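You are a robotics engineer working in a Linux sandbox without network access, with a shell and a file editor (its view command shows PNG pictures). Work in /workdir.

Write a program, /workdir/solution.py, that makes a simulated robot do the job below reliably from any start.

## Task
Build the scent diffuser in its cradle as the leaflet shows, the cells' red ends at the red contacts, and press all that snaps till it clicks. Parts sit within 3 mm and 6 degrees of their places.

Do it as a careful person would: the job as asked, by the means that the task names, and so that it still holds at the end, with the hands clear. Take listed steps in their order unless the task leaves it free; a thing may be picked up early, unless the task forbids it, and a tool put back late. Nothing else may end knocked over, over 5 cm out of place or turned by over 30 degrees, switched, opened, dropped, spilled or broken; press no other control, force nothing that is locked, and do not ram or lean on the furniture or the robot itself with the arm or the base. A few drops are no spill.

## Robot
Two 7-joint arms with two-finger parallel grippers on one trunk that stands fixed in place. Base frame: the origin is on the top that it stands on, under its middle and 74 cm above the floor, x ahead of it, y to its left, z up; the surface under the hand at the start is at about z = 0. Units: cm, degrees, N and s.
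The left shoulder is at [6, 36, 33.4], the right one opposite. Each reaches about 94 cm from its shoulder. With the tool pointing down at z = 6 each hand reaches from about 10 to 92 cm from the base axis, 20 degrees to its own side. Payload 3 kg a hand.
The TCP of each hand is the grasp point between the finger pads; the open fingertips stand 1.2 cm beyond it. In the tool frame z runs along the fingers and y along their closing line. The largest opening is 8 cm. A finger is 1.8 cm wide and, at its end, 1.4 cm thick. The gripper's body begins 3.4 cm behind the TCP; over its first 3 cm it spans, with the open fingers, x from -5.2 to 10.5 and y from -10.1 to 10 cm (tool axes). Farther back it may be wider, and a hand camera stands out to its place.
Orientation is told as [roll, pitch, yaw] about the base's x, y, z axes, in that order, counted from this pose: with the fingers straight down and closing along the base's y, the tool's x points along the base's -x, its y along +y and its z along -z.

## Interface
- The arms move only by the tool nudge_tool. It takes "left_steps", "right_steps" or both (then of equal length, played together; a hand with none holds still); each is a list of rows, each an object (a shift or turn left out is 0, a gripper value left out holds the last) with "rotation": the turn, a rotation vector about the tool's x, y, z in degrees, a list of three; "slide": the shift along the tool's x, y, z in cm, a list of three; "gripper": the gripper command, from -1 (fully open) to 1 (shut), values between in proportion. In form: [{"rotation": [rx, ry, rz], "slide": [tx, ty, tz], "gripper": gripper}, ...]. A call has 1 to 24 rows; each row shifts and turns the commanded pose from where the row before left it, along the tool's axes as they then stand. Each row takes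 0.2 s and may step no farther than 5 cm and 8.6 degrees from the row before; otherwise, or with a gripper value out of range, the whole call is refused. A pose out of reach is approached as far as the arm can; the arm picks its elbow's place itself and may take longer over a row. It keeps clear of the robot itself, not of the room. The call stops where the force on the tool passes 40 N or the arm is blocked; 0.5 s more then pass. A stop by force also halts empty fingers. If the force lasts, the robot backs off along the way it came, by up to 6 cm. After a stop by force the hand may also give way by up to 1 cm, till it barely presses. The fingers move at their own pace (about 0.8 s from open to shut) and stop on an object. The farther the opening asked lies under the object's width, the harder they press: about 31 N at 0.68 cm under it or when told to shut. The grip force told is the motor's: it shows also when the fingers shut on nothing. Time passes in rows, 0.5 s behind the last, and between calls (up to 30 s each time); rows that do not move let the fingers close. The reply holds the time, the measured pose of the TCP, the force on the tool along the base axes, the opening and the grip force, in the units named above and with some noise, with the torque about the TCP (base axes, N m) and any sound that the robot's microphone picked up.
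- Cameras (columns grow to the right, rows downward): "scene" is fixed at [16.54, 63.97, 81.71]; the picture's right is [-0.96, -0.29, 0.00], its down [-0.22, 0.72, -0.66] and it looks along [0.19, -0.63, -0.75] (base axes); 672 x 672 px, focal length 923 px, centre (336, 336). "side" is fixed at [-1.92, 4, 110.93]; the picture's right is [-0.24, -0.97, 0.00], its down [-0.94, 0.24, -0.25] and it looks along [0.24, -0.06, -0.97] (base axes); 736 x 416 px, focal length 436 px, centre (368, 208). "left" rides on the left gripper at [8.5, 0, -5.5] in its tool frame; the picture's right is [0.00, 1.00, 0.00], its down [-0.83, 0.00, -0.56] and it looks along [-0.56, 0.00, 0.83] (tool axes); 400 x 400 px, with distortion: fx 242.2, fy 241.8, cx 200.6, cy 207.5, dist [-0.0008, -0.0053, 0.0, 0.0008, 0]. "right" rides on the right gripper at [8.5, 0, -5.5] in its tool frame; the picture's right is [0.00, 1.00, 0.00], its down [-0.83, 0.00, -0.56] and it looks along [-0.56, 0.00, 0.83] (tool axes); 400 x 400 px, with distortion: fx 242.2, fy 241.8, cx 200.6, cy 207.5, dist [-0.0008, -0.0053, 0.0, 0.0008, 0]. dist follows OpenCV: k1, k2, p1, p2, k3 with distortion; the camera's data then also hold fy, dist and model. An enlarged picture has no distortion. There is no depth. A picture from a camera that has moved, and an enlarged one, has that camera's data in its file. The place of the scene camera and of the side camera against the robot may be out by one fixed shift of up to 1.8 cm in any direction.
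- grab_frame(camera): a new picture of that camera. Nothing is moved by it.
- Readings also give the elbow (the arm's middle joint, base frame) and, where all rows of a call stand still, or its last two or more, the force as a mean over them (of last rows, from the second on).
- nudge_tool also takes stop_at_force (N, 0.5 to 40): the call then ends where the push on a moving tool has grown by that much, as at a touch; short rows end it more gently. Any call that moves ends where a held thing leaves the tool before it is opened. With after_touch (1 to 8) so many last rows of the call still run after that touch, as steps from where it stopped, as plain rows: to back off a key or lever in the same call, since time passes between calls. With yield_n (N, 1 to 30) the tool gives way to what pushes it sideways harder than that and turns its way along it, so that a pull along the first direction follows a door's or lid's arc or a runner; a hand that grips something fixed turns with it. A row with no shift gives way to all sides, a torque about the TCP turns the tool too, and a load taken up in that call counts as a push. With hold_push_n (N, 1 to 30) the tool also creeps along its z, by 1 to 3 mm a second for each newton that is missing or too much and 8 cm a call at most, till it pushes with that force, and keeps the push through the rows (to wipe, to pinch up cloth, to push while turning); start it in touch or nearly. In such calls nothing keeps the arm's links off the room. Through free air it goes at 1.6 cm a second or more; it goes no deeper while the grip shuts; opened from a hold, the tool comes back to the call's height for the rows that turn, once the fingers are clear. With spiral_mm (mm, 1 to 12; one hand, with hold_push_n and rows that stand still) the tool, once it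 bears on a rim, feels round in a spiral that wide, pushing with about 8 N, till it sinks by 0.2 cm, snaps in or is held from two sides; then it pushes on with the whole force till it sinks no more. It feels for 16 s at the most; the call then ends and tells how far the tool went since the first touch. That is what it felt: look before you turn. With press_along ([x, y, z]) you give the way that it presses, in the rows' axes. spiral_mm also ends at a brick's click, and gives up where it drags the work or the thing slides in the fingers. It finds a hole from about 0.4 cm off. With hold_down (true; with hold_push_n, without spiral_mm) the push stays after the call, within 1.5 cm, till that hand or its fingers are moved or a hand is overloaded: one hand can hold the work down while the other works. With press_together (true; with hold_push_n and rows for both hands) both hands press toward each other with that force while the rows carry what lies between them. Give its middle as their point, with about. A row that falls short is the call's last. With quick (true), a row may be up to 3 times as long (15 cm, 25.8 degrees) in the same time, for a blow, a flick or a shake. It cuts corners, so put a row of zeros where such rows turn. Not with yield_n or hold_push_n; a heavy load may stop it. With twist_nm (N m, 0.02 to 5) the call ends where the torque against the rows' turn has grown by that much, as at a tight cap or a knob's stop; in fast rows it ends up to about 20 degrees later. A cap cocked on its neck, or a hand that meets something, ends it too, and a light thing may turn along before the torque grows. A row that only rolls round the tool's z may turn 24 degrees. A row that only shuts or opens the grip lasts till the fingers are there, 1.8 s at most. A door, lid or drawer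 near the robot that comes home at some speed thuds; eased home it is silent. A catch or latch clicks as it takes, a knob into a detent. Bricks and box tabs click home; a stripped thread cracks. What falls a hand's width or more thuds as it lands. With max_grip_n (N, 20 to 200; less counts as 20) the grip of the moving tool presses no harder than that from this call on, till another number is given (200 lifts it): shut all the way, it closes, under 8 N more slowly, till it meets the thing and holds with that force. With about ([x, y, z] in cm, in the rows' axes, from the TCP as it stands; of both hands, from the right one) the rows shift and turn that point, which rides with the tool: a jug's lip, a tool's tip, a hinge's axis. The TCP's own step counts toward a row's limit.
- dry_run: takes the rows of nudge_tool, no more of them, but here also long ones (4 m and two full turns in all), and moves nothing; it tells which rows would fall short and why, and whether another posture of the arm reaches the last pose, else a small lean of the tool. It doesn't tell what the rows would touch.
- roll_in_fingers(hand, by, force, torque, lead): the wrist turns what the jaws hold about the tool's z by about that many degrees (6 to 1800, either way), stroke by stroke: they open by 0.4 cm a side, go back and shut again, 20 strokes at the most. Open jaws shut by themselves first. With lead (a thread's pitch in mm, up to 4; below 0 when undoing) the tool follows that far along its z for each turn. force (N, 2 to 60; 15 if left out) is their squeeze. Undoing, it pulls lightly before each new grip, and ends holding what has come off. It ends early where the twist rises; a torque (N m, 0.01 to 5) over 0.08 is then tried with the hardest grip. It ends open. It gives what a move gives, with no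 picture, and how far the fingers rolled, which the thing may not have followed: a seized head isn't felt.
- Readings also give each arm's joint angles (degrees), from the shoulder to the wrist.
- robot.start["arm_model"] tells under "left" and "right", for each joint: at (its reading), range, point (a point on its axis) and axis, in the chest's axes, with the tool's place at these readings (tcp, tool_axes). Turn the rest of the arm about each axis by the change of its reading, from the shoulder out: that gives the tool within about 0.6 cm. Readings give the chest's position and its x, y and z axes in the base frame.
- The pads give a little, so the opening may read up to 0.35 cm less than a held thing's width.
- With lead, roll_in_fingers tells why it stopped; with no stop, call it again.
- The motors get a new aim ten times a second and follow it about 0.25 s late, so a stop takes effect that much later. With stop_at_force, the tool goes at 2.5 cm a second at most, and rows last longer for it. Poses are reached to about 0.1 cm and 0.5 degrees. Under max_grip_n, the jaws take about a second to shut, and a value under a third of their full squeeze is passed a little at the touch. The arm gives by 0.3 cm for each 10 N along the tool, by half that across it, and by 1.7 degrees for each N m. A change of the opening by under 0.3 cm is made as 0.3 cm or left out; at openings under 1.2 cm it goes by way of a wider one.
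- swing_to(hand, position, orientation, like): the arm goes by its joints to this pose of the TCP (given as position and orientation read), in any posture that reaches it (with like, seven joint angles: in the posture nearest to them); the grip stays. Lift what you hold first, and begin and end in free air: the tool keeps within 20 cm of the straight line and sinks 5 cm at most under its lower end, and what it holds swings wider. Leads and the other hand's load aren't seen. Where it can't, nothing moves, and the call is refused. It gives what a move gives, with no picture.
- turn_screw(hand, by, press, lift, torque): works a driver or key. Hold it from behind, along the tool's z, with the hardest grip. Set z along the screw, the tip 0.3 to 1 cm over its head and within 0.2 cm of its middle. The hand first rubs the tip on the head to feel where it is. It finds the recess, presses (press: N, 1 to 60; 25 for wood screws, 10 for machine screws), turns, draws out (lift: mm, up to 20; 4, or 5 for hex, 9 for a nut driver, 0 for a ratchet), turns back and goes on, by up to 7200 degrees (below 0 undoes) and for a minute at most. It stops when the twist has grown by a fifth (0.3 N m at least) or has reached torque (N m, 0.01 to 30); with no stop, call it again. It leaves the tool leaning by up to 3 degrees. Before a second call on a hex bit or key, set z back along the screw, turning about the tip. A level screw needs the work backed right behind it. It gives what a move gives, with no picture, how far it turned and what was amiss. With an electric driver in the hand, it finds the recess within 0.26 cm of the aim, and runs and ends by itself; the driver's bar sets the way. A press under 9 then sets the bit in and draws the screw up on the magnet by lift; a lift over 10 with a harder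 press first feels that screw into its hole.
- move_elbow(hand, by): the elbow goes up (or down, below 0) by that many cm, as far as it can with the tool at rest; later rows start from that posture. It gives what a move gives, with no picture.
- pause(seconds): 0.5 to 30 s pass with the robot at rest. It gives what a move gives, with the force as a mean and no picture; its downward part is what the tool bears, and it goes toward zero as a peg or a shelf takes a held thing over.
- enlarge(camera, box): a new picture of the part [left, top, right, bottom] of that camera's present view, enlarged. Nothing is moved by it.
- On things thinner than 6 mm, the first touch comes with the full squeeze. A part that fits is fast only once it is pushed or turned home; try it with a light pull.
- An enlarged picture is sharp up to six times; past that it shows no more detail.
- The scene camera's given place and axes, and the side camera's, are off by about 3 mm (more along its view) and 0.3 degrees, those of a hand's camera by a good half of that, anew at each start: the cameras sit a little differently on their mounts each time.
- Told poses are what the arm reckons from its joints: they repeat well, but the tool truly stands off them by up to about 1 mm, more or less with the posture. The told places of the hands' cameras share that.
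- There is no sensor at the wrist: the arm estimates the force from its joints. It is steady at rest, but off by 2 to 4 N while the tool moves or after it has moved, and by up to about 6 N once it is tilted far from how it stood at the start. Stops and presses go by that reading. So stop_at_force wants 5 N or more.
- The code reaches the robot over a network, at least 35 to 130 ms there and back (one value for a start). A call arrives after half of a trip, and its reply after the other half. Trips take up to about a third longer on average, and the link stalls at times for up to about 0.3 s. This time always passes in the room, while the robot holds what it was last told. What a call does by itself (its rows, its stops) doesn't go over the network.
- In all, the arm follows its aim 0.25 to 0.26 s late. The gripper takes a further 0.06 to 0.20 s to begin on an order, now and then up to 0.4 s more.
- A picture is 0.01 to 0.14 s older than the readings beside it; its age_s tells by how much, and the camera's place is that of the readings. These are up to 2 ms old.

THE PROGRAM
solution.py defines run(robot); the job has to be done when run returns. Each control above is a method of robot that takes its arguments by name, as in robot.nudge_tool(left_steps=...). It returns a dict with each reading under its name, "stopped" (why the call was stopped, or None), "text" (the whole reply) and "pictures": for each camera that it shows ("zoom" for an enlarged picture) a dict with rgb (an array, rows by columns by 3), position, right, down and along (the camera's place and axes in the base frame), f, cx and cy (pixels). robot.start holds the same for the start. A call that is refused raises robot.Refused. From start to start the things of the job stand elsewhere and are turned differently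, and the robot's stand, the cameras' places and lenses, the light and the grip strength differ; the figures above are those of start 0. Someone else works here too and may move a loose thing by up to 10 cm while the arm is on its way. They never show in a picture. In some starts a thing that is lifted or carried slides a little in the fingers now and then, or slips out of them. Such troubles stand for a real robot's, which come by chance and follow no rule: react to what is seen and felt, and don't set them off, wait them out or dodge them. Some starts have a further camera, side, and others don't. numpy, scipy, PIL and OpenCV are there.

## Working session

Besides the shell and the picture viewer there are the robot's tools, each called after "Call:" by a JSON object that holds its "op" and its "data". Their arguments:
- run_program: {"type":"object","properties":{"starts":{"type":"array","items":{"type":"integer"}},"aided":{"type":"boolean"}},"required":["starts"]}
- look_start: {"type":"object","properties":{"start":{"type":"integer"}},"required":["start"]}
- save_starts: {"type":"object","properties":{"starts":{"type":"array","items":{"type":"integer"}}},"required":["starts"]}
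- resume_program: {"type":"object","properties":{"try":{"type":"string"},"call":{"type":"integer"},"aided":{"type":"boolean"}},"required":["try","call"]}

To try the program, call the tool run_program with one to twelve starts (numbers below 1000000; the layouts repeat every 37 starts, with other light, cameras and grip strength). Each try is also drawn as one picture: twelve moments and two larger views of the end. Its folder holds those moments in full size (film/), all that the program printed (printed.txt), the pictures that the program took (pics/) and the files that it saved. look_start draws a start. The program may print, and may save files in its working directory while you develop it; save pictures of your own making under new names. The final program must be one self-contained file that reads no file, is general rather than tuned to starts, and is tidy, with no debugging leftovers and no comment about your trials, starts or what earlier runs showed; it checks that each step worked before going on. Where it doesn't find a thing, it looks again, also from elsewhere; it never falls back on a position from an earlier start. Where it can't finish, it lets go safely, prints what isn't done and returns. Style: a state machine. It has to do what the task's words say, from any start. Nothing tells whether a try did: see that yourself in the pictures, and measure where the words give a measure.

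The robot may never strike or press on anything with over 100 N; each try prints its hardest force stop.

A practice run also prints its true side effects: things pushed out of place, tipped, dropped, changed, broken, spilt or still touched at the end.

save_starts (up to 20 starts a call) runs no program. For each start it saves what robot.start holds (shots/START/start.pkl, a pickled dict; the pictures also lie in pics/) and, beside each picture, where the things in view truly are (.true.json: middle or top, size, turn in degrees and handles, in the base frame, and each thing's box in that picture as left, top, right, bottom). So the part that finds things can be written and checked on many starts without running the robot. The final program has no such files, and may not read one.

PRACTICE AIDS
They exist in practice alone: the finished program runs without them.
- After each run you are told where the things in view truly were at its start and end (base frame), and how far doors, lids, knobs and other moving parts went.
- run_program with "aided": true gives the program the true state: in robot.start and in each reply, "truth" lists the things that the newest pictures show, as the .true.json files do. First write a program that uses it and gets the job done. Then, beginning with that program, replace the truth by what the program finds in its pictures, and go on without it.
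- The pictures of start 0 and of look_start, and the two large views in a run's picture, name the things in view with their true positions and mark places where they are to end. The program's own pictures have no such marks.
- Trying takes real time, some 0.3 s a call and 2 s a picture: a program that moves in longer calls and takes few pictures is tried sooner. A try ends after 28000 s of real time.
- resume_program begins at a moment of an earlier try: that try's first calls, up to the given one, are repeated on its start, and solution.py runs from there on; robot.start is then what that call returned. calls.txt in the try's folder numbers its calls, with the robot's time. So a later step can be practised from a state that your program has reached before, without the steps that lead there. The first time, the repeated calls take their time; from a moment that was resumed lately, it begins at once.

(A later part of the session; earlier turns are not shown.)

View /workdir/tmp/m.png

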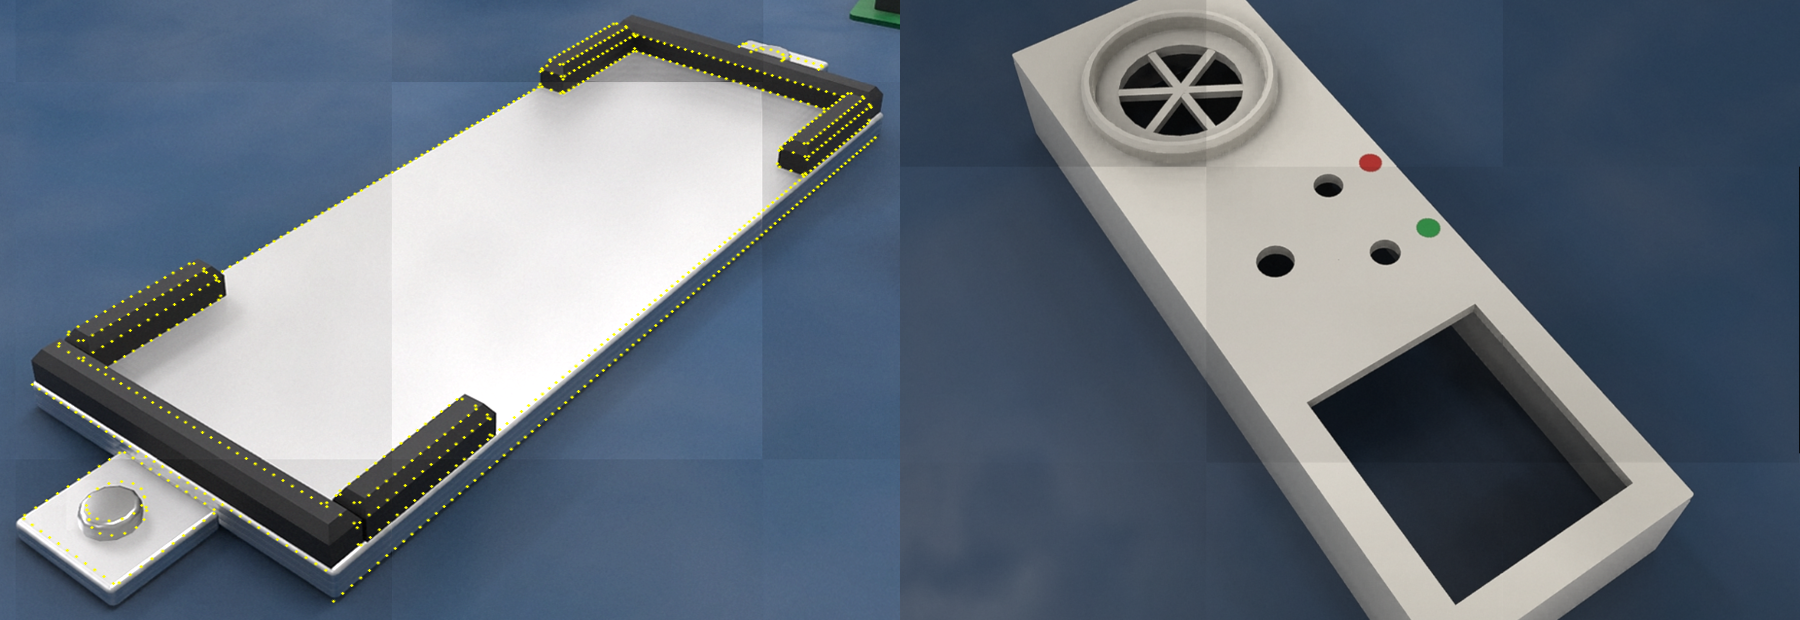

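```bash
cd /workdir && ls && ls src dev tmp runs && cat src/a_geometry.py
```

```text
dev
pics
runs
shots
solution.py
src
start0
tmp
dev:
__pycache__
cal1.py
cal2.py
core.py
dl.py
pfit.py
pfit2.py
rect.py

runs:
003_start0
004_start0
005_start0
006_start0

src:
a_geometry.py
c_fitting.py

tmp:
allt.pkl
m.png
m1.png
m2.png
mont.py
mount.py
mount2.py
stat.py
stat2.py
v.py
import itertools
from dataclasses import dataclass, field

import cv2
import numpy as np
from scipy import ndimage
from scipy.spatial.transform import Rotation

# ----------------------------------------------------------------------------
# Poses: 4 x 4 matrices, lengths in cm, angles in degrees
# ----------------------------------------------------------------------------

UP = np.array([0.0, 0.0, 1.0])
POINTING_DOWN = np.diag([-1.0, 1.0, -1.0])


def frame(place=(0, 0, 0), axes=np.eye(3)):
    pose = np.eye(4)
    pose[:3, :3], pose[:3, 3] = axes, place
    return pose


def turn(vector):
    return Rotation.from_rotvec(np.array(vector, float), degrees=True).as_matrix()


def turn_of(axes):
    return Rotation.from_matrix(axes).as_rotvec(degrees=True)


def flat(x=0.0, y=0.0, z=0.0, yaw=0.0):
    return frame((x, y, z), turn((0, 0, yaw)))


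def inverse(pose):
    return frame(-pose[:3, :3].T @ pose[:3, 3], pose[:3, :3].T)


def carry(pose, points):
    return np.asarray(points, float) @ pose[:3, :3].T + pose[:3, 3]


def shifted(pose, step):
    """The pose moved by step[:3] and turned in place by step[3:], both in base axes."""
    step = np.r_[step, np.zeros(6 - len(step))]
    return frame(pose[:3, 3] + step[:3], turn(step[3:]) @ pose[:3, :3])


def step_between(start, end):
    return np.r_[end[:3, 3] - start[:3, 3], turn_of(end[:3, :3] @ start[:3, :3].T)]


def heading(vector):
    return float(np.degrees(np.arctan2(vector[1], vector[0])))


def wrapped(angle, period=360.0):
    return (angle + period / 2) % period - period / 2


def angle_between(a, b):
    return float(np.degrees(np.arctan2(np.linalg.norm(np.cross(a, b)), np.dot(a, b))))


def unit(vector):
    return vector / np.maximum(np.linalg.norm(vector, axis=-1, keepdims=True), 1e-9)


def polar(radius, angle):
    return radius * np.cos(np.radians(angle)), radius * np.sin(np.radians(angle))


def spread(xy, z, tilt, yaw):
    """Covariance of a pose, from its standard deviations."""
    return np.diag(np.square([xy, xy, z, tilt, tilt, yaw]).astype(float))


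# ----------------------------------------------------------------------------
# Shapes: the edges that a thing shows, and the solids that hide edges
# ----------------------------------------------------------------------------

class Shape:
    def __init__(self, pitch=0.2):
        self.pitch = pitch
        self.points, self.tangents = np.zeros((0, 3)), np.zeros((0, 3))
        self.boxes, self.cones, self.flanks = [], [], []

    def _count(self, length, least):
        return max(least, int(length / self.pitch + 0.437))

    def _add(self, points, tangents):
        self.points = np.vstack([self.points, points])
        self.tangents = np.vstack([self.tangents, np.broadcast_to(tangents, points.shape)])
        return self

    def line(self, a, b, margin=0.06):
        a, b = np.array(a, float), np.array(b, float)
        length = np.linalg.norm(b - a)
        share = min(margin / length, 0.3)
        return self._add(a + np.outer(np.linspace(share, 1 - share, self._count(length, 2)), b - a), unit(b - a))

    def loop(self, corners, z, margin=0.06):
        for a, b in zip(corners, corners[1:] + corners[:1]):
            self.line((*a, z), (*b, z), margin)
        return self

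    def rectangle(self, x, y, z, margin=0.06):
        return self.loop([(x[0], y[0]), (x[1], y[0]), (x[1], y[1]), (x[0], y[1])], z, margin)

    def arc(self, radius, z, at=(0, 0), start=0.0, end=360.0):
        count = self._count(np.radians(end - start) * radius, max(2, int((end - start) / 30)))
        angles = start + (np.arange(count) + 0.5) * (end - start) / count
        c, s = polar(1.0, angles)
        return self._add(np.c_[at[0] + radius * c, at[1] + radius * s, np.full(count, z)], np.c_[-s, c, 0 * c])

    def block(self, x, y, z):
        """A box that only hides."""
        self.boxes.append(np.sort([x, y, z], axis=1).T)
        return self

    def box(self, x, y, z, margin=0.06, foot=True, posts=True):
        self.rectangle(x, y, z[1], margin)
        if foot:
            self.rectangle(x, y, z[0], margin)
        if posts:
            for corner in itertools.product(x, y):
                self.line((*corner, z[0]), (*corner, z[1]))
        return self.block(x, y, z)

    def lathe(self, profile, at=(0, 0), rims=None):
        """A turned body; the profile of (radius, z) runs up its outside."""
        for i, (radius, z) in enumerate(profile):
            if radius > 0 and (rims is None or i in rims):
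                self.arc(radius, z, at)
        for (r0, z0), (r1, z1) in zip(profile, profile[1:]):
            self.cones.append((*at, r0, z0, r1, z1))
            if z1 - z0 > 0.25:
                self.flanks.append((*at, r0, z0, r1, z1))
        return self

    def post(self, radius, z, at=(0, 0), chamfer=0.0, foot=True):
        top = [(radius, z[1] - chamfer), (radius - chamfer, z[1])] if chamfer else [(radius, z[1])]
        return self.lathe([(0, z[0]), (radius, z[0]), *top, (0, z[1])], at, (1, 2, 3) if foot else (2, 3))

    def edges(self, eye):
        """Edge points and their directions, with the outlines of round bodies as seen from the eye."""
        points, tangents = [self.points], [self.tangents]
        for x, y, r0, z0, r1, z1 in self.flanks:
            away = max(np.hypot(eye[0] - x, eye[1] - y), 1e-6)
            cosine = (r0 + (r1 - r0) * (eye[2] - z0) / (z1 - z0)) / away
            if abs(cosine) < 1:
                shares = np.linspace(0.15, 0.85, self._count(z1 - z0, 2))
                for side in (-1, 1):
                    c, s = polar(1.0, heading(eye[:2] - (x, y)) + side * np.degrees(np.arccos(cosine)))
                    a, b = np.array([x + r0 * c, y + r0 * s, z0]), np.array([x + r1 * c, y + r1 * s, z1])
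                    points.append(a + np.outer(shares, b - a))
                    tangents.append(np.tile(unit(b - a), (len(shares), 1)))
        return np.vstack(points), np.vstack(tangents)

    def hides(self, points, eye, swell=-0.012):
        """Which of the points lie behind one of the solids."""
        rays = eye - points
        reach = np.linalg.norm(rays, axis=1)[:, None]
        rays = rays / reach
        rays[np.abs(rays) < 1e-9] = 1e-9
        hidden = np.zeros(len(points), bool)
        if self.boxes:
            boxes = np.array(self.boxes) + np.array([-swell, swell])[:, None]
            t = (boxes[None] - points[:, None, None]) / rays[:, None, None]
            enter, leave = t.min(2).max(2), t.max(2).min(2)
            hidden |= ((leave > np.maximum(enter, 0)) & (enter < reach)).any(1)
        if self.cones:
            x, y, r0, z0, r1, z1 = np.array(self.cones, float).T
            px, py, pz = points[:, :1] - x, points[:, 1:2] - y, points[:, 2:] - z0
            dx, dy, dz = rays[:, :1], rays[:, 1:2], rays[:, 2:]
            level = np.abs(z1 - z0) < 1e-6
            t = -pz / dz
            radius = np.hypot(px + t * dx, py + t * dy)
            inside = (radius > np.minimum(r0, r1) - swell - 0.013) & (radius < np.maximum(r0, r1) + swell)
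            hidden |= (level & inside & (t > 0.04) & (t < reach)).any(1)
            rise = np.where(level, 1.0, z1 - z0)
            slope = (r1 - r0) / rise
            here = r0 + swell * np.sign(rise) + slope * pz
            a = dx ** 2 + dy ** 2 - (slope * dz) ** 2 + 1e-12
            b = px * dx + py * dy - here * slope * dz
            square = b ** 2 - a * (px ** 2 + py ** 2 - here ** 2)
            for sign in (-1, 1):
                t = (-b + sign * np.sqrt(np.maximum(square, 0))) / a
                share = (pz + t * dz) / rise
                hidden |= (~level & (square > 0) & (t > 0.06) & (t < reach) & (share > 0) & (share < 1)).any(1)
        return hidden


def hidden_by(bodies, points, eye, swell):
    hidden = np.zeros(len(points), bool)
    for shape, pose in bodies:
        back = inverse(pose)
        hidden |= shape.hides(carry(back, points), carry(back, eye), swell)
    return hidden
```

```bash
cd /workdir && cat src/c_fitting.py && cat dev/core.py && cat dev/dl.py
```

```text
# ----------------------------------------------------------------------------
# Pictures, and fitting a shape's edges to them
# ----------------------------------------------------------------------------

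class Picture:
    """One pinhole picture; the camera's pose has the axes right, down and along."""

    def __init__(self, data, pose):
        self.rgb, self.pose, self.eye = data["rgb"], pose, pose[:3, 3]
        self.f, self.centre = data["f"], np.array([data["cx"], data["cy"]]) - 0.5
        self.size = np.array(self.rgb.shape[1::-1])
        self.soft = cv2.GaussianBlur(self.rgb.astype(np.float32), (0, 0), 0.8)

    def project(self, points):
        local = (np.asarray(points, float) - self.eye) @ self.pose[:3, :3]
        depth = np.maximum(local[..., 2], 1e-3)
        return self.centre + self.f * local[..., :2] / depth[..., None], depth

    def shows(self, pixels, margin=0.0):
        return ((pixels >= margin) & (pixels <= self.size - 1 - margin)).all(-1)

    def sample(self, pixels, image=None):
        pixels = np.asarray(pixels, np.float32)
        return cv2.remap(self.soft if image is None else image, pixels[..., 0], pixels[..., 1],
                         cv2.INTER_LINEAR, borderMode=cv2.BORDER_REPLICATE)

    def on_plane(self, pixels, z):
        local = (np.asarray(pixels, float) - self.centre) / self.f
        rays = np.concatenate([local, np.ones_like(local[..., :1])], -1) @ self.pose[:3, :3].T
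        return self.eye + rays * ((z - self.eye[2]) / np.minimum(rays[..., 2], -1e-6))[..., None]


@dataclass
class Fit:
    pose: np.ndarray
    cov: np.ndarray
    support: float = 0.0
    count: int = 0


@dataclass
class Crossings:
    """For each visible edge point: the picture's edges across it, in cm, and how a step of the pose moves it."""
    offsets: np.ndarray
    strengths: np.ndarray
    levers: np.ndarray
    pixel: np.ndarray
    index: np.ndarray

    def agreement(self, steps, blur):
        width = np.maximum(blur, 1.1 * self.pixel).astype(np.float32)[:, None, None]
        moved = (self.levers @ steps.T).astype(np.float32)[:, None, :]
        miss = (self.offsets[:, :, None] - moved) / width
        return self.strengths[:, :, None] * np.exp(-0.5 * np.minimum(miss * miss, 50))


def visible_edges(shape, pose, eye, blockers):
    local_eye = carry(inverse(pose), eye)
    points, tangents = shape.edges(local_eye)
    index = np.flatnonzero(~shape.hides(points, local_eye))
    index = index[~hidden_by(blockers, carry(pose, points[index]), eye, 0.02)]
    return carry(pose, points[index]), tangents[index] @ pose[:3, :3].T, index


def edges_across(picture, pixels, normals, reach, keep=6):
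    """The strongest edges within reach pixels along each normal: their offsets, and strengths from 0 to 1."""
    along = np.arange(-reach - 2, reach + 3)
    lines = pixels[:, None] + normals[:, None] * along[:, None]
    sideways = normals[:, None, ::-1] * (1, -1)
    profile = sum(picture.sample(lines + k * sideways) for k in (-4, -2, 0, 2, 4)) / 5
    profile = np.sqrt(profile + 8) * 16
    slope = np.linalg.norm(profile[:, 2:] - profile[:, :-2], axis=2) / 2
    slope *= picture.shows(lines[:, 1:-1], 1)
    before, here, after = slope[:, :-2], slope[:, 1:-1], slope[:, 2:]
    floor = 1.2 + 2.0 * np.percentile(here, 35)
    strength = np.where((here > before) & (here >= after), here ** 3 / (here ** 3 + floor ** 3), 0)
    strength *= 0.75 + 0.25 * here / (here + 6 * floor)
    offset = along[2:-2] + 0.5 * (before - after) / np.minimum(before - 2 * here + after, -1e-6)
    best = np.argsort(-strength, axis=1)[:, :keep]
    return np.take_along_axis(offset, best, 1), np.take_along_axis(strength, best, 1)


def crossings(shape, pose, pictures, blockers, reach):
    found, seen = [], {}
    for picture in pictures:
        key = tuple(np.round(picture.eye, 1))
        if key not in seen:
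            seen[key] = visible_edges(shape, pose, picture.eye, blockers)
        points, tangents, index = seen[key]
        pixels, depth = picture.project(points)
        run = (picture.project(points + 0.01 * tangents)[0] - pixels) * (depth / picture.f / 0.01)[:, None]
        use = picture.shows(pixels, 4) & (np.linalg.norm(run, axis=1) > 0.25) & (depth > 2)
        if not use.any():
            continue
        points, pixels, pixel = points[use], pixels[use], depth[use] / picture.f
        normals = unit(run[use])[:, ::-1] * (1, -1)
        offsets, strengths = edges_across(picture, pixels, normals, int(np.clip(reach / np.median(pixel), 4, 70)))
        inward = -((pixels - picture.centre) * normals).sum(1) / picture.f
        push = np.c_[normals, inward] @ picture.pose[:3, :3].T
        levers = np.c_[push, np.radians(np.cross(points - pose[:3, 3], push))]
        found.append((offsets * pixel[:, None], strengths, levers, pixel, index[use]))
    if sum(len(item[0]) for item in found) < 8:
        return None
    offsets, strengths, levers, pixel, index = (np.concatenate(column) for column in zip(*found))
    return Crossings(offsets.astype(np.float32), strengths.astype(np.float32), levers, pixel, index)


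def settle(cross, step, pull, prior, blurs):
    """Robust least squares on the step; pull is the way back to the expected pose, prior its information."""
    rows = np.arange(len(cross.pixel))
    information = prior
    for blur in blurs:
        agreement = cross.agreement(step[None], blur)[:, :, 0]
        best = agreement.argmax(1)
        weight = agreement[rows, best] / (np.maximum(blur, 1.1 * cross.pixel) ** 2) * min(1.0, 120 / len(rows))
        weighted = cross.levers.T * weight
        information = prior + weighted @ cross.levers
        step = np.linalg.solve(information, weighted @ cross.offsets[rows, best] + prior @ pull)
    return step, information


def search(cross, cov, sway):
    """The step within the covariance that lays most edges on the picture's edges."""
    thin = slice(None, None, max(1, len(cross.pixel) // 220))
    some = Crossings(*(column[thin] for column in vars(cross).values()))
    root = np.linalg.cholesky(cov)
    dice = np.random.default_rng(0)
    tries = dice.normal(size=(900, 6)) * 1.2
    tries[0] = 0
    scale = 1.0
    while True:
        scale *= 0.45
        blur = 0.6 * scale * sway
        score = some.agreement(tries @ root.T, blur).max(1).mean(0) - 0.003 * (tries ** 2).sum(1)
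        best = tries[np.argsort(-score)[:12]]
        if blur < 1.5 * np.median(some.pixel):
            return best[0] @ root.T
        tries = np.vstack([best, np.repeat(best, 35, axis=0) + dice.normal(size=(420, 6)) * scale])


def fit_shape(shape, pose, cov, pictures, blockers=()):
    """The pose, near the expected one, at which the shape's edges lie on those of the pictures."""
    probe = crossings(shape, pose, pictures, blockers, 0.0)
    if probe is None:
        return Fit(pose, cov)
    sway = float(np.sqrt(np.einsum("ij,jk,ik->i", probe.levers, cov, probe.levers).mean()))
    found = shifted(pose, search(crossings(shape, pose, pictures, blockers, 3.2 * sway), cov, sway))
    prior = np.linalg.inv(cov)
    for width in (2.5, 1.5):
        cross = crossings(shape, found, pictures, blockers, 0.08)
        if cross is None:
            return Fit(pose, cov)
        blurs = np.median(cross.pixel) * np.linspace(width, 1.1, 6)
        step, information = settle(cross, np.zeros(6), step_between(found, pose), prior, blurs)
        found = shifted(found, step)
    support = cross.agreement(step[None], 1.5 * np.median(cross.pixel)).max(1).mean()
    return Fit(found, np.linalg.inv(information), float(support), len(cross.pixel))


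import glob
for _f in sorted(glob.glob('/workdir/src/*.py')): exec(compile(open(_f).read(),_f,'exec'))
np.set_printoptions(precision=3,suppress=True,linewidth=200)
def campose(c):
    A=np.c_[c['right'],c['down'],c['along']]; u,_,v=np.linalg.svd(A); return frame(c['position'],u@v)
def overlay(pic,bodies,blockers=(),size=None,gain=1.4,pad=25,flip=True):
    im=np.clip(pic.rgb[:,:,::-1]*gain,0,255).astype(np.uint8); U=[]
    for sh,po in bodies:
        P,T,_=visible_edges(sh,po,pic.eye,blockers); u=pic.project(P)[0]; U.append(u[pic.shows(u)])
    U=np.vstack(U)
    if len(U)==0: return np.zeros((size or 100,size or 100,3),np.uint8)
    lo=U.min(0)-pad;hi=U.max(0)+pad; k=(size or 600)/(hi-lo).max(); W,H=((hi-lo)*k).astype(int)
    im=cv2.warpAffine(im,np.array([[k,0,-k*lo[0]],[0,k,-k*lo[1]]]),(W,H),flags=cv2.INTER_CUBIC)
    for u in (U-lo)*k: cv2.circle(im,(int(u[0]*16),int(u[1]*16)),14,(0,255,255),-1,cv2.LINE_AA,4)
    return im[::-1,::-1].copy() if flip else im
import numpy as np, cv2, pickle, time
from scipy.spatial.transform import Rotation as Rot
R0=np.diag([-1.,1,-1])
CAMP=np.array([8.5,0,-5.5]); CAMA=np.array([-0.5611,0,0.8278])
def rmat(o): return Rot.from_euler('xyz',o,degrees=True).as_matrix()@R0
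def euler(R): return Rot.from_matrix(R@R0).as_euler('xyz',degrees=True)
def proj(c,P):
    d=np.asarray(P,float)-c['position']; z=d@c['along']
    return np.stack([c['cx']+c['f']*(d@c['right'])/z,c['cy']+c['f']*(d@c['down'])/z],-1)
class D:
    def __init__(s,robot):
        s.r=robot; s.last=dict(robot.start); s.shots={}
    def up(s,r):
        s.last.update({k:v for k,v in r.items() if k!='pictures'}); return r
    def pose(s,h): return np.array(s.last[h+'_position']),rmat(s.last[h+'_orientation'])
    def swing(s,h,p,o): return s.up(s.r.swing_to(hand=h,position=[float(x) for x in p],orientation=[float(x) for x in o]))
    def nudge(s,h,rows,**k): return s.up(s.r.nudge_tool(**{h+'_steps':rows},**k))
    def go(s,h,p,o=None,step=4,grip=None,**k):
        p0,Ra=s.pose(h); Rb=Ra if o is None else (rmat(o) if np.ndim(o)==1 else o)
        rv=Rot.from_matrix(Ra.T@Rb).as_rotvec(degrees=True); d=np.array(p)-p0
        n=int(max(1,np.ceil(np.linalg.norm(d)/step),np.ceil(np.linalg.norm(rv)/8)))
        rows=[]
        for i in range(n):
            Ri=Ra@Rot.from_rotvec(rv*i/n,degrees=True).as_matrix()
            rows.append({'slide':(Ri.T@d/n).tolist(),'rotation':(rv/n).tolist()})
            if grip is not None: rows[-1]['gripper']=grip
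        for i in range(0,n,24):
            r=s.nudge(h,rows[i:i+24],**k)
            if r['stopped']: break
        return r
    def grip(s,h,w,**k): return s.nudge(h,[{'gripper':float(np.clip(1-w/4,-1,1))}],**k)
    def view(s,h,P,dist,pitch,yaw):
        R=rmat([0,pitch,yaw]); p=np.array(P)-dist*R@CAMA-R@CAMP
        r=s.swing(h,p,[0,pitch,yaw]); s.up(s.r.pause(seconds=0.8)); return r
    def snap(s,h,P,rad,name,zoom=6):
        c=s.r.grab_frame(camera=h)['pictures'][h]
        P=np.atleast_2d(P).astype(float)
        u=proj(c,P); k=(c['f']*rad/((P-c['position'])@c['along']))[:,None]
        lo=np.maximum((u-k).min(0),0); hi=np.minimum((u+k).max(0),400)
        w=400/zoom; n=np.maximum(np.ceil((hi-lo)/(w-2)),1).astype(int)
        zs=[]
        for j in range(n[1]):
            for i in range(n[0]):
                m=(lo+hi)/2+(np.array([i,j])-(n-1)/2)*(w-2)
                a=np.clip(np.round(m-w/2),0,400-round(w)).astype(int)
                zs.append(s.r.enlarge(camera=h,box=[int(a[0]),int(a[1]),int(a[0]+round(w)),int(a[1]+round(w))])['pictures']['zoom'])
        z=stitch(zs); z['tool']=s.pose(h); z['hand']=h; z['joints']=s.last[h+'_joint angles']; z['raw']=c
        s.shots[name]=z; cv2.imwrite(name+'.png',z['rgb'][:,:,::-1]); pickle.dump(z,open(name+'.pkl','wb'))
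        return z
def stitch(zs):
    if len(zs)==1: return dict(zs[0])
    f=np.mean([z['f'] for z in zs])
    lo=np.min([[-z['cx']*f/z['f'],-z['cy']*f/z['f']] for z in zs],0); hi=np.max([[(z['rgb'].shape[1]-z['cx'])*f/z['f'],(z['rgb'].shape[0]-z['cy'])*f/z['f']] for z in zs],0)
    W,H=np.round(hi-lo).astype(int); out=np.zeros((H,W,3),np.uint8)
    for z in zs:
        k=f/z['f']; M=np.array([[k,0,-lo[0]-k*z['cx']+(k-1)/2],[0,k,-lo[1]-k*z['cy']+(k-1)/2]])
        w=cv2.warpAffine(z['rgb'],M,(W,H),flags=cv2.INTER_CUBIC,borderMode=cv2.BORDER_REPLICATE)
        m=cv2.warpAffine(np.ones(z['rgb'].shape[:2],np.uint8),M,(W,H),flags=cv2.INTER_NEAREST)
        out[m>0]=w[m>0]
    o=dict(zs[-1]); o.update(rgb=out,f=f,cx=-lo[0],cy=-lo[1]); return o
```

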